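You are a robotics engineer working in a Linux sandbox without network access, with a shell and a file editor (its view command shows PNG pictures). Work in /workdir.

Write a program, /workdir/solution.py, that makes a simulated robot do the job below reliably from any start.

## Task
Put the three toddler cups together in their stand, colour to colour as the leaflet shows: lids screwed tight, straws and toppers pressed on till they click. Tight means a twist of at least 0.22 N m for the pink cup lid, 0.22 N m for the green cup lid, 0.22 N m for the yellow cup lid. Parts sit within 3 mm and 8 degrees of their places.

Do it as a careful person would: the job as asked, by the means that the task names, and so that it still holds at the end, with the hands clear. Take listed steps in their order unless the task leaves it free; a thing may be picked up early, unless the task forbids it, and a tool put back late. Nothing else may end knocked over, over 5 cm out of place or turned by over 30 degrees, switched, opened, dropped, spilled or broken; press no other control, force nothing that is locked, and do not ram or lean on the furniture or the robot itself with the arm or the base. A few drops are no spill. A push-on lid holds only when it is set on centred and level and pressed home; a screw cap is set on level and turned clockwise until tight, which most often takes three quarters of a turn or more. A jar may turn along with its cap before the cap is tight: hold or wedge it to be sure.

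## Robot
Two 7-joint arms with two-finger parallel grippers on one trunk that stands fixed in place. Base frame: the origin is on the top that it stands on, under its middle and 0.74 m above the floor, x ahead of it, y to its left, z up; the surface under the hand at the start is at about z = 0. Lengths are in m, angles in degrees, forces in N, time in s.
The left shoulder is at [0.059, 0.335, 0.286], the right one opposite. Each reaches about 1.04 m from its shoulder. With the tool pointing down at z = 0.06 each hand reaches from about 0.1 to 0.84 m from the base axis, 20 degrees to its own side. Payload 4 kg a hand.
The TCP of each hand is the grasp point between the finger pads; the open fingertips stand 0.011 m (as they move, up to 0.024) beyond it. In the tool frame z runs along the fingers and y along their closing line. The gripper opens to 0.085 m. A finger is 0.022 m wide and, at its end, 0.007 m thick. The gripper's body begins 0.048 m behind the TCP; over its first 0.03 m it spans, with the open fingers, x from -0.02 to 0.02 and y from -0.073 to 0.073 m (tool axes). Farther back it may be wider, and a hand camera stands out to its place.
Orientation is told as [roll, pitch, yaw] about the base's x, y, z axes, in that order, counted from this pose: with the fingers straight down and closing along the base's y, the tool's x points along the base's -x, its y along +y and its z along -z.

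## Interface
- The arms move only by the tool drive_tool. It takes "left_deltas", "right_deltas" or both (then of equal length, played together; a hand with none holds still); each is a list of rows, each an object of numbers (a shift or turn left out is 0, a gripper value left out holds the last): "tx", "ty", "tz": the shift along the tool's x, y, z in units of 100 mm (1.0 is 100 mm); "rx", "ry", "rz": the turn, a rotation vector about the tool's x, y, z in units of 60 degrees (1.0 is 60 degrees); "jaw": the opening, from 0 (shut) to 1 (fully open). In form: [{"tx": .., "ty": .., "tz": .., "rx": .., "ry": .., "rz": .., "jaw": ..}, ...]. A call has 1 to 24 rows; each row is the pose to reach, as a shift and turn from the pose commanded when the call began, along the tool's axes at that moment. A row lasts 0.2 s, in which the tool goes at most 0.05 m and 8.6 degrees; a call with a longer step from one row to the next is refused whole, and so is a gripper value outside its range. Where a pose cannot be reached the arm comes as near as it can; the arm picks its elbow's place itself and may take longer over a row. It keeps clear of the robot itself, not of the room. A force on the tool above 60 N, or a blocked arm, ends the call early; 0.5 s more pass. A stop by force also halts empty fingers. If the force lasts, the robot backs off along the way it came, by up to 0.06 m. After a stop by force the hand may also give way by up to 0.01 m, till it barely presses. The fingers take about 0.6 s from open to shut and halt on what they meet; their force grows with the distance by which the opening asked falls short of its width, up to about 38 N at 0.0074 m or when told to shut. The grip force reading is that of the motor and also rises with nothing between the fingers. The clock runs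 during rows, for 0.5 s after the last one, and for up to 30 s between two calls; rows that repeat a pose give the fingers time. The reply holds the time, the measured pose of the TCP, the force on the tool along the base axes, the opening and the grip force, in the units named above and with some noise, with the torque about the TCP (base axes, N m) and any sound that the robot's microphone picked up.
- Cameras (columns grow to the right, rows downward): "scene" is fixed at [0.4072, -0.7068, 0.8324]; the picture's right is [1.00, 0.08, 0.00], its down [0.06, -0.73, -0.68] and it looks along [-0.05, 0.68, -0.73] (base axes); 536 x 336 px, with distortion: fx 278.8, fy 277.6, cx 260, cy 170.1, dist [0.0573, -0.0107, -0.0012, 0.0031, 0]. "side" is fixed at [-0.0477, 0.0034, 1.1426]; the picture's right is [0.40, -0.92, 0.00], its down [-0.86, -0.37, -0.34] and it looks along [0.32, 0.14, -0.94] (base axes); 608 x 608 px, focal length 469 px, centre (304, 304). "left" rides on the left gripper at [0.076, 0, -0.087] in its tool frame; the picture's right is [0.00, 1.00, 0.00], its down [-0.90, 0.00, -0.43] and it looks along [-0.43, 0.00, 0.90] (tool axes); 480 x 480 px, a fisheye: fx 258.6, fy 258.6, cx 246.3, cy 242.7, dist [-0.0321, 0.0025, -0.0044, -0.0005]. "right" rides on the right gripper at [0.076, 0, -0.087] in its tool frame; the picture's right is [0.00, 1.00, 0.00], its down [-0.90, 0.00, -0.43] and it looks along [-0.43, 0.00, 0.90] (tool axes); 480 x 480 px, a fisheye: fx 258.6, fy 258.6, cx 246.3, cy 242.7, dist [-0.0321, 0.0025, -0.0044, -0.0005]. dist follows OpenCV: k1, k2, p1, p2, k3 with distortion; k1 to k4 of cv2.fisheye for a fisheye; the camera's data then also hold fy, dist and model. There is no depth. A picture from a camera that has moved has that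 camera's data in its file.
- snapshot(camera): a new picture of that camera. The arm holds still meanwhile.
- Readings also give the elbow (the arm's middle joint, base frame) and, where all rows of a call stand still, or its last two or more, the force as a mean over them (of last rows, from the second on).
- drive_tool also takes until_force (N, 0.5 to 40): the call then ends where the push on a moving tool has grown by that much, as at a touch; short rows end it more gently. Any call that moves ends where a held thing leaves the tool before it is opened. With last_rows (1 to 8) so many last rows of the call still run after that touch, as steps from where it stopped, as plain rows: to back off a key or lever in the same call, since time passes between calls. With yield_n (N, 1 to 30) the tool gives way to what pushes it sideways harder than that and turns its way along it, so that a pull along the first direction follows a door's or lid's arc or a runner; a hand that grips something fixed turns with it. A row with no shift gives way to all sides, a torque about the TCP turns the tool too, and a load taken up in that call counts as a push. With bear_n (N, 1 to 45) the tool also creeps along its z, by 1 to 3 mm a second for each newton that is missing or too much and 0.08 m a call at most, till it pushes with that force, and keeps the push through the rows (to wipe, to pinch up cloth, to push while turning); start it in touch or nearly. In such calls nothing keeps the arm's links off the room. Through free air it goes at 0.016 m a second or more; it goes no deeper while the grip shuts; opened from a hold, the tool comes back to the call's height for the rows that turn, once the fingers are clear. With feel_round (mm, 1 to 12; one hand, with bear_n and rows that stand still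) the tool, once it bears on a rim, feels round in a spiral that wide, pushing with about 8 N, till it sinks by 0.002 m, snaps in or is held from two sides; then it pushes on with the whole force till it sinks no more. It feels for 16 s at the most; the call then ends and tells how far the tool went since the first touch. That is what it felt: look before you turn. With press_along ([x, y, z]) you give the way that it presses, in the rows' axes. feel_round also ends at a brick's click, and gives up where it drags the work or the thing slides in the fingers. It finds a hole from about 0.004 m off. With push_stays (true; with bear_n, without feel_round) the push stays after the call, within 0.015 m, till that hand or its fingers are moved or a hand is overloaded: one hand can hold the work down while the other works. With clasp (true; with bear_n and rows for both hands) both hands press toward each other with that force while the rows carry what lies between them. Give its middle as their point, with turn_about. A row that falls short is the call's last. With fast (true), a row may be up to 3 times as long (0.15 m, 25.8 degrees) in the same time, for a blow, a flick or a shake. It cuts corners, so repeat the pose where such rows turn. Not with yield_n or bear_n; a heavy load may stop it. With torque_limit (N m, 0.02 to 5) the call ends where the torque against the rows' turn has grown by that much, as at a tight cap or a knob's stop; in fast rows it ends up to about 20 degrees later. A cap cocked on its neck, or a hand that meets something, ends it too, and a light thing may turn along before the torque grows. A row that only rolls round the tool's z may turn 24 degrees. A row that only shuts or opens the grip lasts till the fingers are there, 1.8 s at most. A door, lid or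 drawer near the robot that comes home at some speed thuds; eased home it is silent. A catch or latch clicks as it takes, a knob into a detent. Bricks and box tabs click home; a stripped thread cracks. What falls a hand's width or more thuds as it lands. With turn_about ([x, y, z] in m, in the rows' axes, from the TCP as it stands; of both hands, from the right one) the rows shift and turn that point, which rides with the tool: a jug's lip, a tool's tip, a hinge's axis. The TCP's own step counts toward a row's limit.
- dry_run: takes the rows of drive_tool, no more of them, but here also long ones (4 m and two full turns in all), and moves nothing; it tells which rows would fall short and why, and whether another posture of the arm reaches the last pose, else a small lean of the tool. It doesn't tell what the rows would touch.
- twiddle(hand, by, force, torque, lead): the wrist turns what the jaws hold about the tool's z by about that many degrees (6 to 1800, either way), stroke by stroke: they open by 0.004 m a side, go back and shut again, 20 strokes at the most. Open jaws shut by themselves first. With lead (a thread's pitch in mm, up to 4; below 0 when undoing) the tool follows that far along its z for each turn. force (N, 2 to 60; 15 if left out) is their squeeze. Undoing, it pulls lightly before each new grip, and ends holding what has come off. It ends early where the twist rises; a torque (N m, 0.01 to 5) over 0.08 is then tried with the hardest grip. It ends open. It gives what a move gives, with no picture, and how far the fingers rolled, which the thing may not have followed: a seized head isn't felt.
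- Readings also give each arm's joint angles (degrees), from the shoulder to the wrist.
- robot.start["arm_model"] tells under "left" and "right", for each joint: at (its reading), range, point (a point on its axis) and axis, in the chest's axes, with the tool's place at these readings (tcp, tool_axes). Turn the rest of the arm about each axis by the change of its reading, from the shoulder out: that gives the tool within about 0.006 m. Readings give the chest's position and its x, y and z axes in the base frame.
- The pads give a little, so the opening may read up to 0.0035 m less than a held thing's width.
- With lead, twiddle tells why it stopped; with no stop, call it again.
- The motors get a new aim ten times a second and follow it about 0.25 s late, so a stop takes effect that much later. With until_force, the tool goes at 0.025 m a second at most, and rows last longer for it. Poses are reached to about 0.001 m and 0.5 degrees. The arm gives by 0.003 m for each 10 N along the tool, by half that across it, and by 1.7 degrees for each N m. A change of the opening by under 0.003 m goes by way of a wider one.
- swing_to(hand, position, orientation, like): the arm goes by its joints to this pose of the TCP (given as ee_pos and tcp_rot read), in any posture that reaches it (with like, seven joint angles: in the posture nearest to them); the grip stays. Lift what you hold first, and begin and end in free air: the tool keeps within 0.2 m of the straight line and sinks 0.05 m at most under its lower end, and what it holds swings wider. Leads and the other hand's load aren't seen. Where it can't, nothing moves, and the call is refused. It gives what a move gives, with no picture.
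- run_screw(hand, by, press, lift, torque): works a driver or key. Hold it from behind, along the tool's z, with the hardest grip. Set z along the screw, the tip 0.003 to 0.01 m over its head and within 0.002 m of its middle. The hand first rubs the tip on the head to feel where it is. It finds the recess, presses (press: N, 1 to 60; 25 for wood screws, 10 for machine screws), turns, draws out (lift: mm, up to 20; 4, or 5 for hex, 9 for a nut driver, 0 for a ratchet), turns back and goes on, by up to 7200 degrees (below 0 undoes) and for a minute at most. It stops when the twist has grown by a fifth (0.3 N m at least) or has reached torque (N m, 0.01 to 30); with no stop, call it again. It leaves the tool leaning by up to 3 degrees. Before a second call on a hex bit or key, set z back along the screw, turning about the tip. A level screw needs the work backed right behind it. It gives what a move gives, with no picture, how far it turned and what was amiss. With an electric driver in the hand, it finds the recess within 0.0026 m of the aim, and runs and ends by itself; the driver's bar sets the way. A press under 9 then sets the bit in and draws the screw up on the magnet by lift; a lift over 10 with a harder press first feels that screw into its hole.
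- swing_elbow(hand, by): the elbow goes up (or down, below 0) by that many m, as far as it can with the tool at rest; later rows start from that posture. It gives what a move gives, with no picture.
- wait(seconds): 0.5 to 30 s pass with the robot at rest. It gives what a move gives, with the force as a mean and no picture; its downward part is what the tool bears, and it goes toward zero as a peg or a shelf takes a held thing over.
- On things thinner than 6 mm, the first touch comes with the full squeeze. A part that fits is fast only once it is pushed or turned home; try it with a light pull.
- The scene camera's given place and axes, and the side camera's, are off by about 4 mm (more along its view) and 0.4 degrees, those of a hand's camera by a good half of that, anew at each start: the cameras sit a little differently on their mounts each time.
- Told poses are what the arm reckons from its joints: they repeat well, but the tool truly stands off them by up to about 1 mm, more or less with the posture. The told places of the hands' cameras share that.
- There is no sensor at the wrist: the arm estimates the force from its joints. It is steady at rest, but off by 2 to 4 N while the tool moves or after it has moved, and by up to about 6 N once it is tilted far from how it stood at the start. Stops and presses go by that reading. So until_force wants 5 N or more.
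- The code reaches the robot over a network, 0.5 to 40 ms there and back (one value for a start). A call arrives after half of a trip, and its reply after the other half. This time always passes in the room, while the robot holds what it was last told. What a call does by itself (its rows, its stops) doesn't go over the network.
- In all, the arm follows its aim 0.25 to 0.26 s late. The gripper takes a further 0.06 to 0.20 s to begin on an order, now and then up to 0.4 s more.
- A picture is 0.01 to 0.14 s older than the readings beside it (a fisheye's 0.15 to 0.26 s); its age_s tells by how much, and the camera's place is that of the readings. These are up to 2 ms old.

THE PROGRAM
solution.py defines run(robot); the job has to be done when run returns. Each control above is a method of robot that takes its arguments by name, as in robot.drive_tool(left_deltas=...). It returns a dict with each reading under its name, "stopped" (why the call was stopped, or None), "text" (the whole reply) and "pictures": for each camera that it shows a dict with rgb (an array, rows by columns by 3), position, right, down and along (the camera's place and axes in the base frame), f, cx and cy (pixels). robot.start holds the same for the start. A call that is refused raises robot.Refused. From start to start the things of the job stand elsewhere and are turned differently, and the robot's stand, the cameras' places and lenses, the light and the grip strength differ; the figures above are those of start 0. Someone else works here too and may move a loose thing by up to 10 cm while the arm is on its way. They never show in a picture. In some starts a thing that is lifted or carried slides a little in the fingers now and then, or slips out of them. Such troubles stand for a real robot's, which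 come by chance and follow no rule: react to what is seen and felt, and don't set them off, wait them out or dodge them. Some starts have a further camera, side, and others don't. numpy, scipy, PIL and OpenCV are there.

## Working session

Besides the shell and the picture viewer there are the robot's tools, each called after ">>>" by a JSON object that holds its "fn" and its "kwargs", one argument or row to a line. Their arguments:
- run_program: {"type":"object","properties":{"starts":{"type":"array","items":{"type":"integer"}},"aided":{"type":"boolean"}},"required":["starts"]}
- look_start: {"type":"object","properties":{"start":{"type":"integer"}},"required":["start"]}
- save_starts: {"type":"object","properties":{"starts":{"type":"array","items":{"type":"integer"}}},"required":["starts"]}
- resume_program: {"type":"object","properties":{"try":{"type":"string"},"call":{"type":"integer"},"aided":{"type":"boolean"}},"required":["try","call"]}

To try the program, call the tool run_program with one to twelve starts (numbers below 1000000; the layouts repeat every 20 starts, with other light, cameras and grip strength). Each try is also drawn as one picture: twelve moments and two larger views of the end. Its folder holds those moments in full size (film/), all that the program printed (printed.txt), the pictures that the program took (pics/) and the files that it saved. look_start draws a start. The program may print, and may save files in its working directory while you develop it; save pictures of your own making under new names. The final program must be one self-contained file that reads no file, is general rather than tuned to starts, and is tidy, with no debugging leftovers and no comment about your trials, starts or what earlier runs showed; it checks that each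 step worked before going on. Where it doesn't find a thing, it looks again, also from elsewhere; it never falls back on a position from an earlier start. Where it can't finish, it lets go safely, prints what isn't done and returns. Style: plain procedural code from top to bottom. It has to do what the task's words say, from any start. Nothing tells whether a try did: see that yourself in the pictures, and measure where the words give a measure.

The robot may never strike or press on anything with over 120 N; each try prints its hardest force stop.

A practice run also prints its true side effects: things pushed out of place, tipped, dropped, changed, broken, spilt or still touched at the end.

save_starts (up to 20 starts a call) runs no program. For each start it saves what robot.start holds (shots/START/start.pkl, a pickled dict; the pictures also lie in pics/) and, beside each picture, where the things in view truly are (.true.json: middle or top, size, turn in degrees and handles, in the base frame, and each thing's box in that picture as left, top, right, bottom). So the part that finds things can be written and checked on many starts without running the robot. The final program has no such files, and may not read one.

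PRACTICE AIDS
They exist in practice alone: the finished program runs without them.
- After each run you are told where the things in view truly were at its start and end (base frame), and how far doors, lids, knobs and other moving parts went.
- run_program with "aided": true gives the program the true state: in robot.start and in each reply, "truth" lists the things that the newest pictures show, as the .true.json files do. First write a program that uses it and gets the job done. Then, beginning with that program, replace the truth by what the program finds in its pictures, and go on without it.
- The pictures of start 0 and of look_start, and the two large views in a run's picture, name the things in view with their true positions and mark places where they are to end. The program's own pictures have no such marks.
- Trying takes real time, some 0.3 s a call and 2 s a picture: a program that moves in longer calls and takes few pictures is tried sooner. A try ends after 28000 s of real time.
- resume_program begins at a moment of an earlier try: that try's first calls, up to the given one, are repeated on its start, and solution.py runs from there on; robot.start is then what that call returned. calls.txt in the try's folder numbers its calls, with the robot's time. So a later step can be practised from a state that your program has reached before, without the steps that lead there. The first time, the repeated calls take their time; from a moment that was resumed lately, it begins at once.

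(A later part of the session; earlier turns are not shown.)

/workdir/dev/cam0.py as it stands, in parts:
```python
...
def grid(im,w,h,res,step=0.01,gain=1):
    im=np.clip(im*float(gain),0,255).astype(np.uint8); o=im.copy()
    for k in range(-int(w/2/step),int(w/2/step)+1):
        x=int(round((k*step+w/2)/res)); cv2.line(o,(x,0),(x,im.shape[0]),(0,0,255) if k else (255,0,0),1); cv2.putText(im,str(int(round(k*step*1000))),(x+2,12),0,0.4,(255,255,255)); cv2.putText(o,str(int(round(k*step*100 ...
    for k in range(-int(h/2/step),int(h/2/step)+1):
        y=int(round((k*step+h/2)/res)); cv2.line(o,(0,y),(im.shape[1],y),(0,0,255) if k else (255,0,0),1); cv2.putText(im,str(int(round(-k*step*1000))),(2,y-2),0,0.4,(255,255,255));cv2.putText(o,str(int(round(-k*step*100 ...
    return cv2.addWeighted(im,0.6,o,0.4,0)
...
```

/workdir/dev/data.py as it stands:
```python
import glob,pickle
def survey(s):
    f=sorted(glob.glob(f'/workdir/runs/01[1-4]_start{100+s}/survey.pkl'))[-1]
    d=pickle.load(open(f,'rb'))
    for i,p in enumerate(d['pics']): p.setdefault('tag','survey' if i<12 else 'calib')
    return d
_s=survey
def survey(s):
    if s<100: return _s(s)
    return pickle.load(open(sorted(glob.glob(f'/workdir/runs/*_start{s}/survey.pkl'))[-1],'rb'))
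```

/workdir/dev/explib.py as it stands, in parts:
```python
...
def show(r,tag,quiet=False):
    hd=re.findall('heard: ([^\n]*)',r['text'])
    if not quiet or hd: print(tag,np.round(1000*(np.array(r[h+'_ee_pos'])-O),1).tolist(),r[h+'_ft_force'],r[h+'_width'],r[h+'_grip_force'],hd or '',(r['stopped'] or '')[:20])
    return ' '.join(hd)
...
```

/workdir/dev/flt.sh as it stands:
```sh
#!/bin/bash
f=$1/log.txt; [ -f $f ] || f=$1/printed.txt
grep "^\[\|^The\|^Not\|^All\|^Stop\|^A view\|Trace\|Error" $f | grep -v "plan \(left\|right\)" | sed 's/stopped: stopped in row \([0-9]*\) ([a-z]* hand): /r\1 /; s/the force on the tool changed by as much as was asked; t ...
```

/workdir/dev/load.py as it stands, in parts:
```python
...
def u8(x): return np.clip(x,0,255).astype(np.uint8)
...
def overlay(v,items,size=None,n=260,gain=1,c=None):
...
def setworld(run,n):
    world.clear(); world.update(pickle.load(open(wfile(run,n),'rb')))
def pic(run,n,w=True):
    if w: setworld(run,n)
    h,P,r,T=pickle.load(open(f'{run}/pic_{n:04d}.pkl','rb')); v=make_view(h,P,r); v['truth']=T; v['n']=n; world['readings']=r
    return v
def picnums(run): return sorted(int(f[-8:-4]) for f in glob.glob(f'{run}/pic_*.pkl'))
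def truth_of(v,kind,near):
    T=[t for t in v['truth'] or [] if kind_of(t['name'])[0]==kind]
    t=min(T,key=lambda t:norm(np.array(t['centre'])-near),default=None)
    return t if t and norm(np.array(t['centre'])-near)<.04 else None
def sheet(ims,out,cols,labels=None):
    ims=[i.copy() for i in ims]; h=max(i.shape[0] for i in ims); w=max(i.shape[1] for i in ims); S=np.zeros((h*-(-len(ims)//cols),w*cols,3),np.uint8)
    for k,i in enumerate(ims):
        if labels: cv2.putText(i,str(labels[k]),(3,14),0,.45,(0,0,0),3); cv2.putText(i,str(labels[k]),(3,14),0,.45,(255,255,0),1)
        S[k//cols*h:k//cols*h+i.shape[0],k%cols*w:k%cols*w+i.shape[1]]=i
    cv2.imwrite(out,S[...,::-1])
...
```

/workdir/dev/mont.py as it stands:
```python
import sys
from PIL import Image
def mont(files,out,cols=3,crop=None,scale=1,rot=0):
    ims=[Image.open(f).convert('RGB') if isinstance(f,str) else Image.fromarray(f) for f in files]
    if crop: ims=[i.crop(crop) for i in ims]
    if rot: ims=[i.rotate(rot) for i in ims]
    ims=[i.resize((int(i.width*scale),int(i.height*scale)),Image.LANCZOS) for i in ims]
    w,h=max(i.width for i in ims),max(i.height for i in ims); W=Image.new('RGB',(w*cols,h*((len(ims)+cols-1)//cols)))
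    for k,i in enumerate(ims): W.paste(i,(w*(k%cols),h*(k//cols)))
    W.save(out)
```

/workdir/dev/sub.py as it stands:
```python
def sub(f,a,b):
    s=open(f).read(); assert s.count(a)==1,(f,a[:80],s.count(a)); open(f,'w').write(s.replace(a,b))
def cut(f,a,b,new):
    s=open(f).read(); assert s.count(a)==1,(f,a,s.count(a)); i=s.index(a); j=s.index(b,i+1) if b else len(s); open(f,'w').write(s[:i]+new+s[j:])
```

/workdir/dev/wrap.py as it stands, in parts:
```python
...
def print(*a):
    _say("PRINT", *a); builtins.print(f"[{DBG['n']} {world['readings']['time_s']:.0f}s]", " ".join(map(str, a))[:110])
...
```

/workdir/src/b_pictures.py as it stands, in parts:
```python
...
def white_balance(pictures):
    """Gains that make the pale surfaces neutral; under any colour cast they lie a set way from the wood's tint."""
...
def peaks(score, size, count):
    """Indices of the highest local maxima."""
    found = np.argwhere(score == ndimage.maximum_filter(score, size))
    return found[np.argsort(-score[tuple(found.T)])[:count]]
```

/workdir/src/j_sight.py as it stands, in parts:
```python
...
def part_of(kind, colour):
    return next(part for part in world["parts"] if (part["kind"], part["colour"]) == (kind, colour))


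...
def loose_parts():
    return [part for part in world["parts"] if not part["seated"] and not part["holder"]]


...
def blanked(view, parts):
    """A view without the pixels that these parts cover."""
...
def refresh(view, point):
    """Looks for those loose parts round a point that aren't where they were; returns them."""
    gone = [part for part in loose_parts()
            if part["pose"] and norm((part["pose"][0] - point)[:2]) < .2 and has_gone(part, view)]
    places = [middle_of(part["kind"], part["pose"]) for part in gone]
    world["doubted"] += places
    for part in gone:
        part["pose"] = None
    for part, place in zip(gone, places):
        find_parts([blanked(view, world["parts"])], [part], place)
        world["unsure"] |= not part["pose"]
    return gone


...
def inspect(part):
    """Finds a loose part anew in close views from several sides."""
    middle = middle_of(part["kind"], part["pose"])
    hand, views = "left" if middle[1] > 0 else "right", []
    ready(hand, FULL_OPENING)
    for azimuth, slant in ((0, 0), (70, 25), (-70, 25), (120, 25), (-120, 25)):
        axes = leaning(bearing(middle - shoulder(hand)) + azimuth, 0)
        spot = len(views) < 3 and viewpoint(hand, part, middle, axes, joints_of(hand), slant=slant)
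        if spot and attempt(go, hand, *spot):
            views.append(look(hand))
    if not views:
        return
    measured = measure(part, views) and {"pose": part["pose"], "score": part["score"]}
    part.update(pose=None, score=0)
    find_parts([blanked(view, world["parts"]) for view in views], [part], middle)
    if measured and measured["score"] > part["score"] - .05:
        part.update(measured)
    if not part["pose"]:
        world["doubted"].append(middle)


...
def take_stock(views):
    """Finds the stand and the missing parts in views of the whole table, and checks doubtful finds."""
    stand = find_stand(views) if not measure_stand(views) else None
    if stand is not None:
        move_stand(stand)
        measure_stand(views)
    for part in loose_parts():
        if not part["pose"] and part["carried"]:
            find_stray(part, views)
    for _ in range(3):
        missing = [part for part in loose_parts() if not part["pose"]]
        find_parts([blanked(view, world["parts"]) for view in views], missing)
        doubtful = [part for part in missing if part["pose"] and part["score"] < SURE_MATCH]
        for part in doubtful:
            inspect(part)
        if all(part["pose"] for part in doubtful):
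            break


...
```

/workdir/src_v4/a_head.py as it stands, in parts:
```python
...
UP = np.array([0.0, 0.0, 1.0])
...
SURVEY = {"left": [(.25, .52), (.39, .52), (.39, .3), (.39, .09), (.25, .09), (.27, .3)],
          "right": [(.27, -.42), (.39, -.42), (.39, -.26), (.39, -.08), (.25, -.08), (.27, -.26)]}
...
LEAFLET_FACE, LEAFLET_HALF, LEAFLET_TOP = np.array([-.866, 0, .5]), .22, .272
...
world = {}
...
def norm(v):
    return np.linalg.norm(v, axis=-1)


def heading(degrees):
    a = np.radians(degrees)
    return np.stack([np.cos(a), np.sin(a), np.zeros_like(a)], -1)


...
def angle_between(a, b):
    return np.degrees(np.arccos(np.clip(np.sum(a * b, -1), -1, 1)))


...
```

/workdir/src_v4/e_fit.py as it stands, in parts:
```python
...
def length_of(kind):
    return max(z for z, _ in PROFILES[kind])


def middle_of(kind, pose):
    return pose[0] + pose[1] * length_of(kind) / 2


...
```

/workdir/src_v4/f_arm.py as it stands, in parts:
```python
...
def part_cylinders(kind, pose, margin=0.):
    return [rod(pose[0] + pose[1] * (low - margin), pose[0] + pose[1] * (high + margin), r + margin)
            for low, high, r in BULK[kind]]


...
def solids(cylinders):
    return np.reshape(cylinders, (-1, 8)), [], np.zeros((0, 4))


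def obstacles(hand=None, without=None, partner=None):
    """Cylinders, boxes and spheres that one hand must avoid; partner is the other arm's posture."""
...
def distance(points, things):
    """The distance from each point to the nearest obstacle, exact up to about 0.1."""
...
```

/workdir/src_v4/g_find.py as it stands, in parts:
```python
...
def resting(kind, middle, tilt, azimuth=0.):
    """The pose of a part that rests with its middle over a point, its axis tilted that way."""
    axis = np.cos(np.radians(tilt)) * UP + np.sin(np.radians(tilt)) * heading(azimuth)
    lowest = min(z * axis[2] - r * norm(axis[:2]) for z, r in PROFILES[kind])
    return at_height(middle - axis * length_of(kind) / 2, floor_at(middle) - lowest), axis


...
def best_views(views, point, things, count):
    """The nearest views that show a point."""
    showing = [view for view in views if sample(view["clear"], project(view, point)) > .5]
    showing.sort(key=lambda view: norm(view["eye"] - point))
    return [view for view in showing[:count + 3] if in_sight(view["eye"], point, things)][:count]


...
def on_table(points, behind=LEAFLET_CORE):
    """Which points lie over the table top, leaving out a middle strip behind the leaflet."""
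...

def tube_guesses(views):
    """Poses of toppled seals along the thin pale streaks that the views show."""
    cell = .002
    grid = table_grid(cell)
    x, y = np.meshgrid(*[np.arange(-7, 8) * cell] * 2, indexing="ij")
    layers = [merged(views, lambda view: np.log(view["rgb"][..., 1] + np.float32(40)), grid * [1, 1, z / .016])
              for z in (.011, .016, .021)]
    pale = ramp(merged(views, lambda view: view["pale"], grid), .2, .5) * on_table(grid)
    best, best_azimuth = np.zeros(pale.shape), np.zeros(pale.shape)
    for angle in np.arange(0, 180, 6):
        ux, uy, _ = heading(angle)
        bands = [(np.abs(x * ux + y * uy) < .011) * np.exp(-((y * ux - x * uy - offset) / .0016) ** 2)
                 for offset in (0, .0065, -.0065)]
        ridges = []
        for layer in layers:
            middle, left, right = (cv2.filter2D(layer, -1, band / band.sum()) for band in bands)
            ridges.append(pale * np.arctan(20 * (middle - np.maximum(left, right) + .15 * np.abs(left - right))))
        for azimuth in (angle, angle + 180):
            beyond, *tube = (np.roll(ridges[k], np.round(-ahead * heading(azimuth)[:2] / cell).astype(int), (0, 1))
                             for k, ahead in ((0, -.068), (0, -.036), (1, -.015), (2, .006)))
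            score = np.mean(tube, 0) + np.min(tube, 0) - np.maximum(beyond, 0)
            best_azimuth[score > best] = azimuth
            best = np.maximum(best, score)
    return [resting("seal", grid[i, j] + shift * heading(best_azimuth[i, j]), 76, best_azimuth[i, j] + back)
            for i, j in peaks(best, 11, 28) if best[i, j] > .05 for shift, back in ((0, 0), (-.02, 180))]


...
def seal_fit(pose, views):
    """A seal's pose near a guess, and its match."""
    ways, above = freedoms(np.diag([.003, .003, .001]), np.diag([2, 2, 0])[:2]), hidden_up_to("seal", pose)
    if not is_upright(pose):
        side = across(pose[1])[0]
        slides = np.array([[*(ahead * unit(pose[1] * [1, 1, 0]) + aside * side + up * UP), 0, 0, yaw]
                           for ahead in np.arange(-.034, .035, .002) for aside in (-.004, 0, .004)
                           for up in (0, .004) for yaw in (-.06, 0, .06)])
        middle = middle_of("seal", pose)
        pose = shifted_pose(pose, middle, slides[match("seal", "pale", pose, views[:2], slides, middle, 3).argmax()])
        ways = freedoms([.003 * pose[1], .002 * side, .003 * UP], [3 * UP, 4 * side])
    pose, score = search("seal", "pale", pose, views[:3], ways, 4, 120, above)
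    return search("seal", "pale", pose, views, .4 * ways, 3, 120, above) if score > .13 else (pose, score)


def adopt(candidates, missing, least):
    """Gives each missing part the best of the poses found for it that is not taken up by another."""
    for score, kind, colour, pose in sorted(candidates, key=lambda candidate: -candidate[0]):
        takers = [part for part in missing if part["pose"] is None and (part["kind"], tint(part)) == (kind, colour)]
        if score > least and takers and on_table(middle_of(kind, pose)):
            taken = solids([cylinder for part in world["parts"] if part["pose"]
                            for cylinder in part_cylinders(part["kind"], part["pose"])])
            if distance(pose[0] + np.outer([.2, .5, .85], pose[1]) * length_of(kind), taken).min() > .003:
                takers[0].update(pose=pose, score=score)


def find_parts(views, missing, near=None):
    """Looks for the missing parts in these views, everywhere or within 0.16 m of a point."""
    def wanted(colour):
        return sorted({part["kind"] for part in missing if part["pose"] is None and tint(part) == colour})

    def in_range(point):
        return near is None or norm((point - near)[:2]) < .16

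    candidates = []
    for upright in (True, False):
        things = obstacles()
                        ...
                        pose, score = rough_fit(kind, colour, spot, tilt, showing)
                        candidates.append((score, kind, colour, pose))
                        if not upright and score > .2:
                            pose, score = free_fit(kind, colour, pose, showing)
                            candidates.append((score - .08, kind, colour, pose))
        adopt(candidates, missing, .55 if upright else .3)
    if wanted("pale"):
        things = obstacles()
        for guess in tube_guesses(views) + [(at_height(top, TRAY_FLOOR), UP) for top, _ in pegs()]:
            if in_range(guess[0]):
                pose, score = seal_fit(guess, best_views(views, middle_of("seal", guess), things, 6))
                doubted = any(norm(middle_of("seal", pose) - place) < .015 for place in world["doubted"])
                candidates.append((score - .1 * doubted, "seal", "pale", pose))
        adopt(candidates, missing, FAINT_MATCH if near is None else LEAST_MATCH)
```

```bash
cd /workdir; for s in 311 314 304 305; do echo "#### $s"; dev/flt.sh runs/023_start$s 200 | grep -v "stand True\|stand False\|gripped\|route\|roll\|seat True\|TOUCH" | awk '/=== FIT [a-z]* seal/{f=1} /=== FIT [a-z]* lid/{f=0} f' | cut -c1-170; done
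```

```text
#### 311
[188 327s] === FIT green seal try 1 (array([ 0.5998, -0.1147,  0.0227]), array([ 0.9101, -0.1769,  0.3747]))
[188 327s] plan NONE cpu 0.4
[188 327s] === FIT green seal try 2 (array([ 0.5998, -0.1147,  0.0227]), array([ 0.9101, -0.1769,  0.3747]))
[188 327s] plan NONE cpu 0.3
[188 327s] --- INSPECT green seal 0.5399073220807519
[200 351s] measure 3 score 0.36 [ 0.5998 -0.1147  0.0227] no truth
[200 351s] inspected 0 None 
[200 351s] PRINT green seal: it can't be found or reached
[200 351s] === FIT green seal try 3 None
[200 351s] --- SURVEY
[239 405s] stock cpu 15 [  0.3356   0.0478 280.572 ] pboot:0.94t0 yboot:0.88t0 pcup:0.91t0 ycup:0.82t0 pseal:0.58t74 gseal:0.52t78 yseal:0.44t79 plid:0.93t0 glid:0.87t0 y
[243 428s] measure 1 score 0.47 [ 0.5142 -0.2752  0.0177] err [ 1.2 -0.2 -1.3] tilt 76.2/76
[246 430s] measure 2 score 0.45 [ 0.5137 -0.2756  0.0174] err [ 0.7 -0.6 -1.6] tilt 76.0/76
[256 443s] !!! FORCED DROP green seal (array([ 0.5232, -0.2316,  0.125 ]), array([-0.0406, -0.9692,  0.2427]))
[259 447s] PRINT green seal: the held thing left the tool (forced)
[260 448s] === FIT green seal try 4 None
[260 448s] --- SURVEY
[299 497s] stock cpu 18 [  0.3357   0.0481 280.6241] pboot:0.94t0 yboot:0.89t0 pcup:0.92t0 ycup:0.83t0 pseal:0.59t74 gseal:0.52t3 yseal:0.50t76 plid:0.93t0 glid:0.87t0 yl
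[305 527s] GONE [('green seal', None)]
[305 527s] PRINT green seal: it can't be found or reached
[305 527s] === FIT green seal try 5 None
[305 527s] --- SURVEY
[344 578s] --- INSPECT yellow seal 0.35803243173561855
[354 612s] measure 3 score 0.11 [ 0.6431 -0.1665  0.0195] no truth
[354 612s] inspected 0 None 
[354 612s] stock cpu 25 [  0.3357   0.0479 280.5444] pboot:0.92t0 yboot:0.89t0 pcup:0.92t0 ycup:0.84t0 pseal:0.58t75 gseal:0.42t76 yseal:MISSING plid:0.93t0 glid:0.87t0 y
[360 638s] measure 1 score 0.64 [ 0.2891 -0.2259  0.0177] err [ 0.1 -0.9 -1.3] tilt 73.9/76
[363 641s] measure 2 score 0.55 [ 0.2896 -0.2253  0.0197] err [ 0.6 -0.3  0.7] tilt 75.5/76
[377 661s] in hand w 0.0137  [0. 0. 0.] 0.0 err [ 0.6  0.8 -0. ] tilt 0.2/1
[377 661s] stack green cup True score 0.88 [0.3343 0.0487 0.018 ] off ring [-1.4  0.7] err [-0.7 -0.3 -1. ] tilt 0.0/0
[380 664s] in hand w 0.0137  [0. 0. 0.] 0.0 err [ 0.2  0.9 -0. ] tilt 0.2/1
[380 664s] stack green cup True score 0.80 [0.3343 0.0486 0.018 ] off ring [-1.5  0.6] err [-0.7 -0.4 -1. ] tilt 0.0/0
[388 676s] insert True foot [0.3336 0.0478 0.0294] F [-1.5, 1.0, 2.4]
[393 680s] stack green seal True score 0.74 [0.335  0.0493 0.029 ] off ring [-0.7  1.4] err [ 1.   1.3 -0.8] tilt 0.0/0
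#### 314
[326 566s] === FIT green seal try 1 (array([ 0.5612, -0.061 ,  0.0115]), array([ 0.9747, -0.1463,  0.1691]))
[326 566s] plan NONE cpu 0.2
[326 566s] === FIT green seal try 2 (array([ 0.5612, -0.061 ,  0.0115]), array([ 0.9747, -0.1463,  0.1691]))
[326 566s] plan NONE cpu 0.2
[326 566s] --- INSPECT green seal 0.5052978181315045
[338 589s] measure 3 score 0.26 [ 0.5612 -0.061   0.0115] no truth
[338 589s] inspected 0 None 
[338 589s] PRINT green seal: it can't be found or reached
[338 589s] === FIT green seal try 3 None
[338 589s] --- SURVEY
[377 643s] stock cpu 15 [  0.2818   0.1503 270.0045] pboot:0.89t0 yboot:0.95t0 pcup:0.88t0 ycup:0.83t0 pseal:0.66t73 gseal:0.56t76 yseal:0.41t75 plid:0.82t0 glid:0.81t0 y
[381 667s] measure 1 score 0.76 [ 0.0792 -0.2098  0.013 ] err [-0.8 -0.8 -2. ] tilt 75.9/76
[384 670s] measure 2 score 0.75 [ 0.0798 -0.2099  0.0151] err [-0.2 -0.9  0.1] tilt 76.6/76
[394 683s] !!! FORCED DROP green seal (array([ 0.1083, -0.2475,  0.0649]), array([-0.5669,  0.7913,  0.2291]))
[397 686s] PRINT green seal: the held thing left the tool (forced)
[398 688s] === FIT green seal try 4 None
[398 688s] --- SURVEY
[423 724s] PRINT green seal: there is no room for the hand
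[435 737s] --- INSPECT yellow seal 0.38657471070558513
[445 772s] measure 3 score 0.57 [ 0.264  -0.1344  0.0176] err [-0.  -0.4 -1.4] tilt 75.6/76
[445 772s] inspected 0.5682030136937481 [ 0.264  -0.1344  0.0176] err [-0.  -0.4 -1.4] tilt 75.6/76
[445 772s] stock cpu 23 [  0.2822   0.1501 270.1847] pboot:0.88t0 yboot:0.95t0 pcup:0.90t0 ycup:0.86t0 pseal:0.63t73 gseal:0.62t77 yseal:0.57t76 plid:0.86t0 glid:0.83t0 y
[451 790s] measure 1 score 0.68 [-0.0213 -0.0905  0.0162] err [-1.3 -0.5  1.2] tilt 76.5/76
[454 793s] measure 2 score 0.68 [-0.0213 -0.0904  0.0146] err [-1.3 -0.4 -0.4] tilt 76.8/76
[468 815s] in hand w 0.0136  [0. 0. 0.] 0.0 err [ 0.3 -2.4 -1.1] tilt 0.1/3
[468 815s] stack green cup True score 0.94 [0.2822 0.1507 0.018 ] off ring [-0.5  0.8] err [ 1.2 -0.3 -1. ] tilt 0.0/0
[472 819s] in hand w 0.0136  [0. 0. 0.] 0.0 err [ 0.6 -2.9 -0.7] tilt 0.2/3
[472 819s] stack green cup True score 0.85 [0.2821 0.1503 0.018 ] off ring [-0.8  0.7] err [ 1.1 -0.7 -1. ] tilt 0.0/0
[480 831s] insert True foot [0.2814 0.1492 0.0291] F [-0.2, 0.3, 1.1]
[485 836s] stack green seal True score 0.68 [0.2816 0.148  0.029 ] off ring [-1.3 -1.6] err [ 0.6 -2.  -0.8] tilt 0.0/0
#### 304
[249 430s] === FIT pink seal try 1 (array([ 0.1636, -0.0504,  0.0162]), array([ 0.964 , -0.1407,  0.2257]))
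[255 443s] measure 1 score 0.73 [ 0.164  -0.0512  0.016 ] err [ 1.  -0.2  1. ] tilt 77.6/76
[258 445s] measure 2 score 0.69 [ 0.1618 -0.0509  0.0149] err [-1.2  0.1 -0.1] tilt 77.3/76
[268 458s] !!! FORCED DROP pink seal (array([ 0.0967, -0.0822,  0.1145]), array([0.8945, 0.1564, 0.4187]))
[271 462s] PRINT pink seal: the held thing left the tool (forced)
[272 463s] === FIT pink seal try 2 None
[272 463s] --- SURVEY
[312 508s] stock cpu 18 [ 0.3149  0.1269 76.675 ] gboot:0.87t0 yboot:0.91t0 gcup:0.86t0 ycup:0.86t0 pseal:0.58t79 gseal:0.54t74 yseal:0.48t79 plid:0.79t0 glid:0.94t0 ylid
[316 532s] measure 1 score 0.79 [ 0.2531 -0.0647  0.016 ] err [-0.9  0.3  1. ] tilt 75.7/76
[321 538s] measure 2 score 0.76 [ 0.2533 -0.0646  0.0152] err [-0.7  0.4  0.2] tilt 75.7/76
[324 542s] measure 2 score 0.80 [ 0.2536 -0.0643  0.0152] err [-0.4  0.7  0.2] tilt 75.4/76
[335 556s]   cmd swing_to right {} stopped: stopped (right hand): the held thing left the tool;  [] pos [0.3086, -0.0717, 0.1633] F [1.6, -1.1, -2.2] 
[335 556s] PRINT pink seal: stopped (right hand): the held thing left the tool; 
[336 557s] === FIT pink seal try 3 None
[336 557s] --- SURVEY
[375 604s] stock cpu 14 [ 0.3149  0.1269 76.7389] gboot:0.86t0 yboot:0.90t0 gcup:0.87t0 ycup:0.89t0 pseal:0.57t78 gseal:0.51t75 yseal:0.49t76 plid:0.80t0 glid:0.91t0 ylid
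[381 628s] measure 1 score 0.74 [ 0.3251 -0.0468  0.0143] err [-0.9  0.2 -0.7] tilt 75.9/76
[384 631s] measure 2 score 0.69 [ 0.3252 -0.0468  0.0143] err [-0.8  0.2 -0.7] tilt 75.7/76
[397 649s] in hand w 0.0140  [0. 0. 0.] 0.0 err [ 0.1  0.7 -0.6] tilt 0.2/1
[397 649s] stack pink cup True score 0.89 [0.2925 0.0306 0.018 ] off ring [0.6 1. ] err [ 0.5  0.6 -1. ] tilt 0.0/0
[400 651s] in hand w 0.0140  [0. 0. 0.] 0.0 err [ 0.2  0.4 -1. ] tilt 0.2/1
[400 651s] stack pink cup True score 0.90 [0.2926 0.0308 0.018 ] off ring [0.6 1.2] err [ 0.6  0.8 -1. ] tilt 0.0/0
[408 663s] insert True foot [0.2924 0.0304 0.0285] F [0.7, 0.5, 4.9]
[413 668s] stack pink seal True score 0.59 [0.2922 0.0298 0.029 ] off ring [0.2 0.2] err [-0.8 -0.2 -0.8] tilt 0.0/0
#### 305
[251 450s] === FIT pink seal try 1 (array([ 0.481 , -0.3088,  0.0227]), array([ 0.8712, -0.4846,  0.0784]))
[257 467s] GONE [('yellow seal', None)]
[257 467s] measure 1 score 0.72 [ 0.4801 -0.3083  0.0223] err [-0.9 -0.3  2.3] tilt 83.0/84
[261 474s] measure 2 score 0.67 [ 0.4804 -0.3079  0.0214] err [-0.6  0.1  1.4] tilt 82.8/84
[272 489s] !!! FORCED DROP pink seal (array([ 0.3656, -0.3306,  0.1448]), array([ 0.8757, -0.3843,  0.2922]))
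[275 493s] PRINT pink seal: the held thing left the tool (forced)
[276 494s] === FIT pink seal try 2 None
[276 494s] --- SURVEY
[316 547s] stock cpu 18 [  0.2793  -0.0506 269.9461] gboot:0.85t0 yboot:0.86t0 gcup:0.90t0 ycup:0.78t0 pseal:0.63t71 gseal:0.51t80 yseal:0.44t76 plid:0.84t0 glid:0.84t0 y
[316 547s] plan NONE cpu 0.7
[316 547s] --- INSPECT pink seal 0.6270028806393488
[327 584s] measure 3 score 0.59 [ 0.1923 -0.5819  0.0146] err [-0.7 -0.9 -0.4] tilt 71.1/71
[327 584s] inspected 0.5889715055916368 [ 0.1923 -0.5819  0.0146] err [-0.7 -0.9 -0.4] tilt 71.1/71
[327 584s] plan NONE cpu 0.4
[327 584s] --- RELAY pink seal
[327 584s] relay plan (array([ 0.34  , -0.4078,  0.0079]), array([0.    , 0.9703, 0.2419])) cpu 4
[333 602s] measure 1 score 0.70 [ 0.1919 -0.5824  0.0146] err [-1.1 -1.4 -0.4] tilt 73.1/71
[338 607s] measure 2 score 0.63 [ 0.1921 -0.5818  0.0147] err [-0.9 -0.8 -0.3] tilt 71.4/71
[353 627s] in hand w 0.0077  [0. 0. 0.] 0.0 err [ 0.  -1.2 -0.2] tilt 75.9/75
[363 643s] measure 1 score 0.65 [ 0.3488 -0.3589  0.0179] err [ 2.8  0.1 -1.1] tilt 77.0/76
[367 648s] measure 2 score 0.65 [ 0.3491 -0.3587  0.019 ] err [ 3.1  0.3 -0. ] tilt 77.0/76
[372 654s] measure 2 score 0.63 [ 0.3491 -0.359   0.0186] err [ 3.1 -0.  -0.4] tilt 75.5/76
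[387 674s] in hand w 0.0139  [0. 0. 0.] 0.0 err [1.5 2.2 0.3] tilt 0.1/3
[387 674s] stack pink cup True score 0.77 [0.2777 0.05   0.018 ] off ring [-1.7  0.6] err [-0.3  0.  -1. ] tilt 0.0/0
[391 678s] in hand w 0.0139  [0. 0. 0.] 0.0 err [1.7 2.2 0.2] tilt 0.1/3
[391 678s] stack pink cup True score 0.81 [0.2775 0.0503 0.018 ] off ring [-1.9  0.9] err [-0.5  0.3 -1. ] tilt 0.0/0
[396 688s] insert True foot [0.2791 0.0526 0.0295] F [-1.5, 1.1, -0.2]
[401 693s] stack pink seal True score 0.87 [0.2788 0.0505 0.029 ] off ring [-0.6  1. ] err [-0.2 -0.5 -0.8] tilt 0.0/0
```

```bash
cd /workdir; export OMP_NUM_THREADS=1 OPENBLAS_NUM_THREADS=1
cat > dev/a10.py <<'E'
exec(open('dev/load.py').read())
ims=[];L=[]
for run,n0,ns in (('runs/023_start311',188,(26,29,32,192,196,200)),('runs/023_start314',326,(26,29,32,330,334,338))):
    setworld(run,n0); p=part_of('seal','green'); N=picnums(run); print(world['leaflet'],world['corner'],p['pose'])
    for n in ns:
        n=min(N,key=lambda k:abs(k-n)); v=pic(run,n,False); ims.append(overlay(v,[('seal',p['pose'])],.25,260,1.3)); L.append(n)
sheet(ims,'v/a10.png',6,L)
E
python3 dev/a10.py; cat src/d_room.py
```

```text
[0.45  0.099] [ 0.649 -0.461] (array([ 0.555 , -0.106 ,  0.0043]), array([ 0.9101, -0.1769,  0.3747]))
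[0.4   0.151] [ 0.599 -0.409] (array([ 0.5132, -0.0538,  0.0032]), array([ 0.9747, -0.1463,  0.1691]))
# ---------------------------------------------------------------- the room
# A tray is known by the x and y of its middle and by its heading.

def match_table(wood, middle, angle, boxes, reach):
    """Where near a point a turned pattern of boxes (x from, to, y from, to, weight) fits the wood best."""
    cell = .002
    steps = np.arange(-np.abs(boxes)[:, :4].max() - reach - .01, np.abs(boxes)[:, :4].max() + reach + .01, cell)
    grid = in_base(np.r_[middle, angle], level_grid(steps, steps, 0))
    sums = cv2.integral(2 * sample(wood, (grid[..., 1::-1] + 1) / cell).astype(np.float64) - 1)
    i = np.flatnonzero(np.abs(steps) <= reach)
    score = 0
    for *box, weight in boxes:
        a, b, c, d = (i + k for k in np.round(np.array(box) / cell).astype(int))
        score = score + weight * (sums[np.ix_(b, d)] - sums[np.ix_(a, d)] - sums[np.ix_(b, c)] + sums[np.ix_(a, c)])
    a, b = np.unravel_index(score.argmax(), score.shape)
    return score.max(), np.r_[grid[i[a], i[b], :2] - cell / 2, angle]


def find_room(views):
    """The table's far right corner, the rack, the tray and the leaflet's foot."""
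    steps = np.arange(-1, 1, .002, np.float32)
    wood = merged(views, lambda view: view["wood"], level_grid(steps, steps, .002))
    edges = [(-.5, 0, 0, .05, 1), (-.5, 0, -.05, 0, -1), (-.1, 0, 0, .3, 1), (0, .04, 0, .3, -1),
             (-.44, -.14, .08, .31, -.2), (-.44, -.14, .81, 1.04, -.2)]
    corner = match_table(wood, (.62, -.52), 0, edges, .25)[1][:2]
    x, y = TRAY_HALF
    rim = [(-x, x, -y, y, -2), (-x - .015, x + .015, -y - .015, y + .015, 1)]
    trays = [max((match_table(wood, corner + offset, angle, rim, .08) for angle in range(-16, 17)),
                 key=lambda fit: fit[0])[1] for offset in ([-.29, .195], [-.29, .926])]
    front = [(-.02, 0, -.2, .2, 1), (0, .012, -.2, .2, -1)]
    foot = corner + [-.2, .56]
    foot[0] = match_table(wood, foot, 0, front, .04)[1][0]
    world.update(corner=corner, trays=trays, leaflet=foot)
```

View /workdir/v/a10.png

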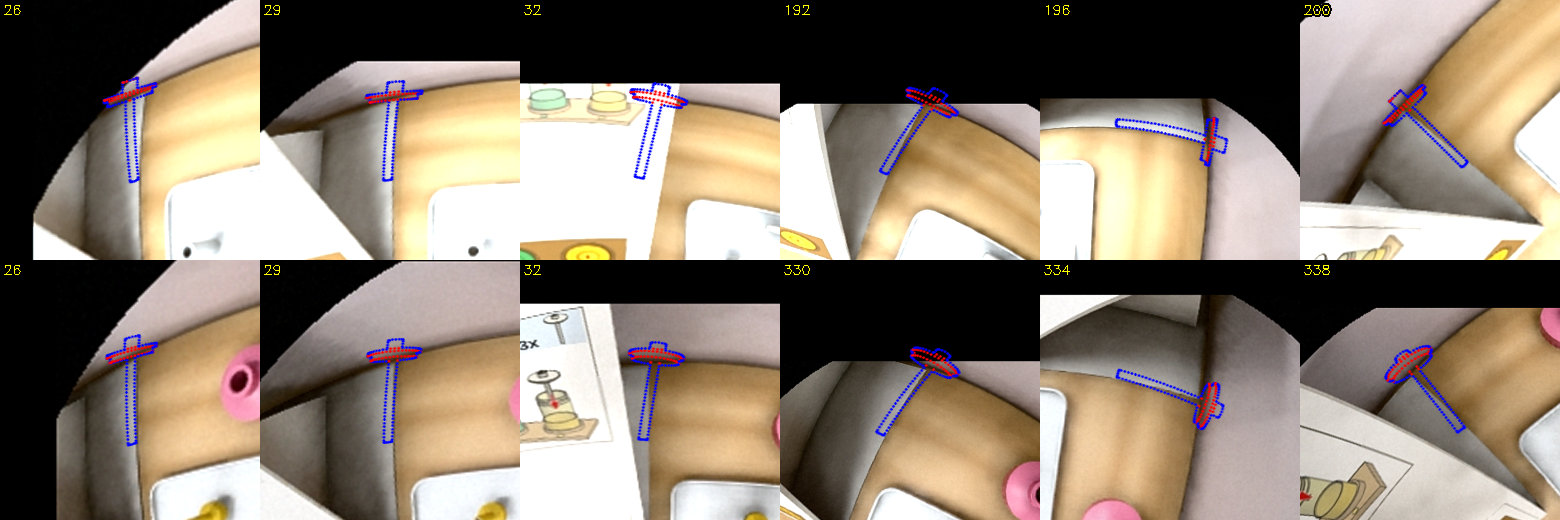

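```bash
cd /workdir; export OMP_NUM_THREADS=1 OPENBLAS_NUM_THREADS=1; python3 - <<'E'
exec(open('dev/sub.py').read())
f='src/g_find.py'
sub(f,'''                doubted = any(norm(middle_of("seal", pose) - place) < .015 for place in world["doubted"])
                candidates.append((score - .1 * doubted, "seal", "pale", pose))
''','''                middle = middle_of("seal", pose)
                score -= .1 * any(norm(middle - place) < .015 for place in world["doubted"])
                score -= .3 * (not on_table(middle, LEAFLET_HALF))   # the edge of the leaflet's foot looks like one
                candidates.append((score, "seal", "pale", pose))
''')
E
cat > dev/a11.py <<'E'
"""replay surveys after trouble, seals only: a11.py RUN..."""
exec(open('dev/load.py').read())
def inspect(p): p['insp']=1
for run in sys.argv[1:]:
    L=open(run+'/log.txt').read().splitlines(); N=picnums(run); C=pickle.load(open(run+'/calls.pkl','rb'))
    for i,l in enumerate(L):
        if '--- SURVEY' not in l: continue
        a=int(l[1:].split()[0]); e=next((m for m in L[i:] if ' stock ' in m or 'INSPECT' in m)); b=int(e[1:].split()[0])
        setworld(run,a); V=[pic(run,k,False) for k in N if a<k<=b]
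        miss=[p for p in loose_parts() if p['kind']=='seal']
        for p in miss: p['pose']=None
        world['doubted']=[]; t0=time.time(); find_parts([blanked(v,world['parts']) for v in V],miss); T=[t for v in V for t in v['truth']]
        def err(p):
            t=truth_of({'truth':T},p['kind'],middle_of(p['kind'],p['pose'])); return f"? {middle_of(p['kind'],p['pose']).round(2)}" if not t else round(1000*norm(t['centre']-middle_of(p['kind'],p['pose'])))
        print(run[5:],a,len(V),' '.join('MISSING' if not p['pose'] else f"{p['score']:.2f}/t{angle_between(p['pose'][1],UP):.0f}/{err(p)}" for p in miss),flush=True); del V
E
(python3 dev/a11.py runs/023_start{311,314,300,302} > v/a9a.txt 2>&1 & python3 dev/a11.py runs/023_start{304,305,310,317} > v/a9b.txt 2>&1; wait); cat v/a9a.txt v/a9b.txt; sed -n '/^\[39[78] /,/^\[435/p' runs/023_start314/log.txt | cut -c1-200
```

```text
023_start311 78 12 0.36/t73/? [0.2  0.54 0.02] MISSING MISSING
023_start311 200 12 0.29/t77/? [0.22 0.53 0.02] MISSING MISSING
023_start311 260 12 0.58/t74/1 0.45/t88/? [ 0.64 -0.43  0.02] MISSING
023_start311 305 12 MISSING MISSING MISSING
023_start311 413 12 MISSING MISSING
023_start311 588 12 0.59/t75/1 MISSING
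023_start314 77 12 0.66/t73/2 0.50/t77/2 0.28/t81/? [ 0.38 -0.15  0.02]
023_start314 152 12 0.67/t73/2 0.47/t78/1 0.32/t81/? [0.26 0.55 0.02]
023_start314 249 12 0.68/t74/1 0.49/t76/2 MISSING
023_start314 338 12 0.66/t73/1 0.56/t76/1 0.28/t77/? [0.31 0.56 0.02]
023_start314 398 11 0.63/t73/1 0.61/t77/4 MISSING
023_start314 661 12 0.69/t73/1 0.29/t76/? [0.15 0.58 0.02]
023_start300 118 12 0.67/t75/1 0.61/t75/2 0.51/t80/1
023_start300 215 12 0.68/t75/2 0.56/t78/2 0.51/t83/2
023_start300 422 12 0.67/t75/1 0.53/t82/1
023_start300 525 12 0.75/t75/1 0.53/t82/2
023_start302 79 12 0.61/t77/1 MISSING MISSING
023_start302 175 12 0.54/t78/1 MISSING MISSING
023_start302 310 12 MISSING MISSING
023_start302 517 12 0.48/t75/1 MISSING
023_start304 77 12 0.59/t78/1 0.57/t74/2 MISSING
023_start304 174 12 0.52/t74/1 0.35/t75/? [0.52 0.37 0.02] 0.31/t79/? [0.5  0.53 0.02]
023_start304 272 12 0.58/t78/1 0.53/t74/1 0.45/t83/? [0.49 0.52 0.02]
023_start304 336 12 0.60/t78/1 0.52/t75/2 MISSING
023_start304 545 12 0.53/t74/2 0.28/t72/? [0.5  0.5  0.02]
023_start305 77 12 0.61/t83/2 MISSING MISSING
023_start305 174 12 0.61/t85/4 0.34/t75/? [0.38 0.36 0.02] 0.27/t69/? [0.44 0.35 0.02]
023_start305 276 12 0.26/t77/? [0.38 0.36 0.02] MISSING MISSING
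023_start305 528 12 0.43/t80/2 0.25/t74/? [ 0.3  -0.48  0.02]
023_start305 655 12 MISSING MISSING
023_start310 87 12 0.67/t75/2 0.30/t66/? [0.51 0.55 0.02] MISSING
023_start310 186 12 0.59/t75/2 0.55/t80/2 0.48/t77/1
023_start310 426 12 0.47/t79/2 0.46/t76/3
023_start317 77 12 0.59/t82/1 MISSING MISSING
023_start317 174 12 0.48/t82/1 0.29/t71/? [0.28 0.59 0.02] MISSING
023_start317 356 12 0.25/t81/? [0.22 0.39 0.02] MISSING
023_start317 525 12 0.30/t83/? [ 0.64 -0.42  0.02] MISSING
[397 686s] gripped right 0.0 36.1 F [0.9, 0.7, -2.1]
[397 686s] PRINT green seal: the held thing left the tool (forced)
[398 688s] === FIT green seal try 4 None
[398 688s] --- SURVEY
[398 688s] route right 0.02 False 2 cpu 0.0
[423 724s] PRINT green seal: there is no room for the hand
[435 737s] stand True [  0.2822   0.1501 270.1847]
```

```bash
cd /workdir; export OMP_NUM_THREADS=1 OPENBLAS_NUM_THREADS=1; cat > dev/a12.py <<'E'
exec(open('dev/load.py').read())
run='runs/023_start311'; a=305; N=picnums(run); setworld(run,a); V=[pic(run,k,False) for k in N if a<k<=344]
print([v['n'] for v in V])
miss=[p for p in loose_parts() if p['kind']=='seal']
for p in miss: p['pose']=None
T={(round(t['centre'][0],2),round(t['centre'][1],2)):t for v in V for t in v['truth'] if 'seal' in t['name']}; print([(t['centre'],t['tilt']) for t in T.values()])
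B=[blanked(v,world['parts']) for v in V]
for name,W in (('raw',V),('blanked',B)):
    G=tube_guesses(W); things=obstacles(); print(name,len(G))
    for t in T.values():
        d=[norm(middle_of('seal',g)-t['centre']) for g in G]; 
        for k in np.argsort(d)[:2]:
            pose,s=seal_fit(G[k],best_views(W,middle_of('seal',G[k]),things,6)); print('  ',t['centre'],k,round(d[k],3),round(s,2),middle_of('seal',pose))
sheet([u8(v['rgb']*(.4+.6*(v['clear'][...,None]>0))) for v in B[6:]],'v/a12.png',3)
E
python3 dev/a12.py
```

```text
[310, 313, 316, 319, 322, 325, 329, 332, 335, 338, 341, 344]
[([0.354, -0.407, 0.018], 74), ([0.49, -0.284, 0.019], 76), ([0.289, -0.225, 0.019], 76)]
raw 56
   [0.354, -0.407, 0.018] 4 0.003 0.58 [ 0.3546 -0.4075  0.0161]
   [0.354, -0.407, 0.018] 15 0.013 0.58 [ 0.3547 -0.4077  0.0155]
   [0.49, -0.284, 0.019] 27 0.001 0.29 [ 0.4925 -0.2896  0.0222]
   [0.49, -0.284, 0.019] 16 0.003 0.3 [ 0.4923 -0.2898  0.0217]
   [0.289, -0.225, 0.019] 41 0.006 0.09 [ 0.3089 -0.2316  0.0194]
   [0.289, -0.225, 0.019] 40 0.015 0.42 [ 0.2904 -0.2246  0.0174]
blanked 56
   [0.354, -0.407, 0.018] 40 0.096 0.03 [ 0.3462 -0.2954  0.0172]
   [0.354, -0.407, 0.018] 29 0.105 0.19 [ 0.3883 -0.314   0.0164]
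   [0.49, -0.284, 0.019] 28 0.089 0.06 [ 0.3882 -0.3062  0.017 ]
   [0.49, -0.284, 0.019] 38 0.09 0.08 [ 0.392  -0.2686  0.0169]
   [0.289, -0.225, 0.019] 1 0.065 0.05 [ 0.3437 -0.2731  0.0184]
   [0.289, -0.225, 0.019] 10 0.066 0.04 [ 0.3408 -0.2729  0.0217]
```

View /workdir/v/a12.png

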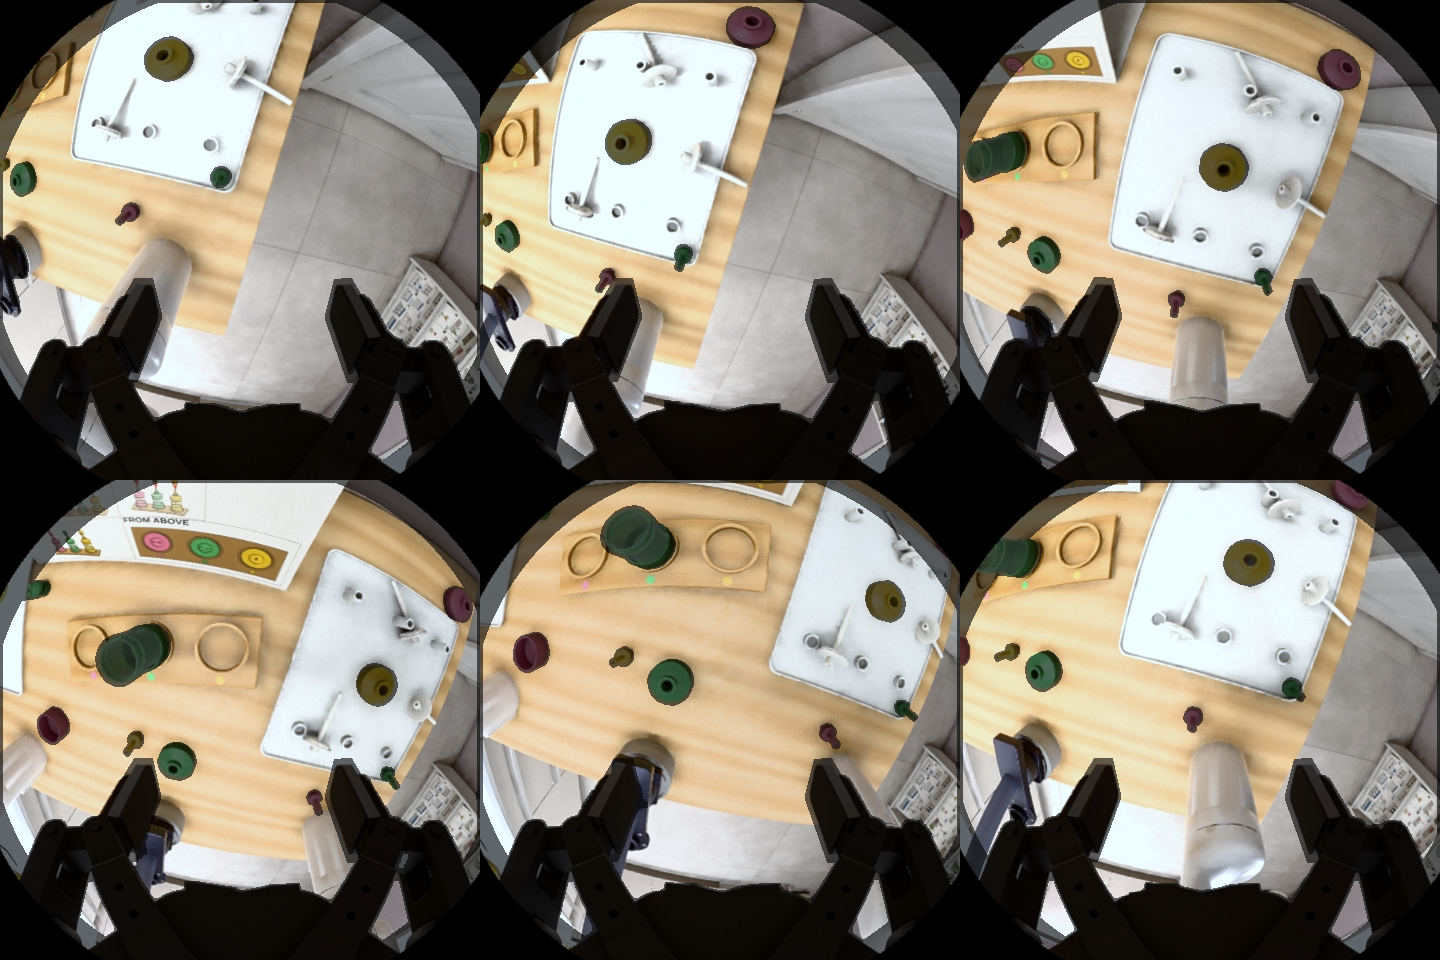

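```bash
cd /workdir; export OMP_NUM_THREADS=1 OPENBLAS_NUM_THREADS=1; python3 - <<'E'
exec(open('dev/sub.py').read())
f='src/g_find.py'
sub(f,'''def tube_guesses(views):
    """Poses of toppled seals along the thin pale streaks that the views show."""''','''def tube_guesses(views, in_range):
    """Poses of toppled seals along the thin pale streaks that the views show in a range of the table."""''')
sub(f,'''    best, best_azimuth = np.zeros(pale.shape), np.zeros(pale.shape)
''','''    pale *= ndimage.minimum_filter(np.min(layers, 0), 11) > 3.5   # none beside places that no view shows
    best, best_azimuth = np.zeros(pale.shape), np.zeros(pale.shape)
''')
sub(f,'''    return [resting("seal", grid[i, j] + shift * heading(best_azimuth[i, j]), 76, best_azimuth[i, j] + back)
            for i, j in peaks(best, 11, 28) if best[i, j] > .05 for shift, back in ((0, 0), (-.02, 180))]
''','''    taken = room_taken()
    streaks = [(grid[i, j], best_azimuth[i, j]) for i, j in peaks(best * in_range(grid), 11, 80)
               if best[i, j] > .05 and in_range(grid[i, j]) and distance(grid[i, j], taken) > .002]
    return [resting("seal", spot + shift * heading(azimuth), 76, azimuth + back)
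            for spot, azimuth in streaks[:40] for shift, back in ((0, 0), (-.02, 180))]
''')
sub(f,'''def tube_guesses(''','''def room_taken():
    return solids([cylinder for part in world["parts"] if part["pose"]
                   for cylinder in part_cylinders(part["kind"], part["pose"])])


def tube_guesses(''')
sub(f,'''            taken = solids([cylinder for part in world["parts"] if part["pose"]
                            for cylinder in part_cylinders(part["kind"], part["pose"])])
            if distance(pose[0] + np.outer([.2, .5, .85], pose[1]) * length_of(kind), taken).min() > .003:''','''            if distance(pose[0] + np.outer([.2, .5, .85], pose[1]) * length_of(kind), room_taken()).min() > .003:''')
sub(f,'''def find_parts(views, missing, near=None):''','''def find_parts(whole_views, missing, near=None):''')
sub(f,'''    def in_range(point):
        return near is None or norm((point - near)[:2]) < .16

    candidates = []
''','''    def in_range(points):
        return near is None or norm((points - near)[..., :2]) < .16

    views, candidates = [blanked(view, world["parts"]) for view in whole_views], []
''')
sub(f,'''tube_guesses(views) +''','''tube_guesses(whole_views, in_range) +''')
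f='src/j_sight.py'
sub(f,'''find_parts([blanked(view, world["parts"])], [part], place)''','''find_parts([view], [part], place)''')
sub(f,'''find_parts([blanked(view, world["parts"]) for view in views], [part], middle)''','''find_parts(views, [part], middle)''')
sub(f,'''find_parts([blanked(view, world["parts"]) for view in views], missing)''','''find_parts(views, missing)''')
sub('dev/a11.py',"find_parts([blanked(v,world['parts']) for v in V],miss)","find_parts(V,miss)")
sub('dev/a11.py',"print(run[5:],a,len(V),","print(run[5:],a,len(V),f'{time.time()-t0:.0f}s',")
E
(python3 dev/a11.py runs/023_start{311,314,300,302} > v/a9a.txt 2>&1 & python3 dev/a11.py runs/023_start{304,305,310,317} > v/a9b.txt 2>&1; wait); cat v/a9a.txt v/a9b.txt
```

```text
023_start311 78 12 19s 0.57/t75/3 0.53/t80/3 0.44/t77/2
023_start311 200 12 16s 0.58/t74/2 0.52/t80/1 0.44/t77/2
023_start311 260 12 16s 0.59/t74/2 0.50/t76/2 0.42/t74/5
023_start311 305 12 14s 0.58/t75/2 0.42/t76/2 0.38/t76/0
023_start311 413 12 17s 0.54/t74/2 0.41/t75/1
023_start311 588 12 14s 0.59/t74/1 0.36/t75/8
023_start314 77 12 17s 0.65/t73/1 0.50/t76/2 0.42/t75/2
023_start314 152 12 16s 0.67/t73/1 0.47/t78/1 0.40/t76/1
023_start314 249 12 15s 0.68/t73/1 0.49/t76/1 0.41/t75/2
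023_start314 338 12 13s 0.66/t73/1 0.56/t77/1 0.41/t75/1
023_start314 398 11 15s 0.63/t73/1 0.62/t77/3 0.39/t75/3
023_start314 661 12 15s 0.67/t74/0 0.41/t76/2
023_start300 118 12 16s 0.67/t75/1 0.61/t76/2 0.46/t79/1
023_start300 215 12 19s 0.68/t75/2 0.56/t79/1 0.51/t82/1
023_start300 422 12 17s 0.68/t74/1 0.53/t81/1
023_start300 525 12 15s 0.75/t76/1 0.48/t81/1
023_start302 79 12 16s 0.61/t77/1 0.49/t76/2 0.46/t77/2
023_start302 175 12 15s 0.54/t77/1 0.44/t76/1 0.43/t78/1
023_start302 310 12 16s 0.45/t76/3 0.39/t77/1
023_start302 517 12 14s 0.48/t75/1 0.43/t77/1
023_start304 77 12 18s 0.59/t78/2 0.57/t74/2 0.48/t71/? [0.52 0.36 0.03]
023_start304 174 12 14s 0.60/t77/1 0.53/t74/2 0.48/t78/2
023_start304 272 12 16s 0.58/t79/1 0.54/t74/2 0.48/t79/1
023_start304 336 12 16s 0.60/t78/1 0.52/t75/1 0.49/t77/2
023_start304 545 12 17s 0.53/t73/1 0.48/t76/5
023_start305 77 12 17s 0.66/t70/2 0.61/t83/2 0.49/t79/3
023_start305 174 12 19s 0.61/t85/3 0.58/t70/3 0.49/t79/2
023_start305 276 12 16s 0.63/t71/3 0.51/t80/3 0.42/t72/2
023_start305 528 12 14s 0.46/t79/1 0.37/t73/3
023_start305 655 12 16s 0.48/t80/2 0.45/t73/2
023_start310 87 12 16s 0.67/t75/2 0.50/t78/2 0.44/t78/1
023_start310 186 12 17s 0.59/t75/2 0.55/t80/2 0.49/t76/1
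023_start310 426 12 16s 0.47/t79/2 0.44/t78/0
023_start317 77 12 17s 0.59/t82/1 0.56/t81/1 0.38/t81/2
023_start317 174 12 17s 0.55/t79/1 0.48/t79/1 0.40/t78/2
023_start317 356 12 16s 0.55/t81/1 0.41/t79/2
023_start317 525 12 16s 0.56/t79/1 0.41/t79/2
```

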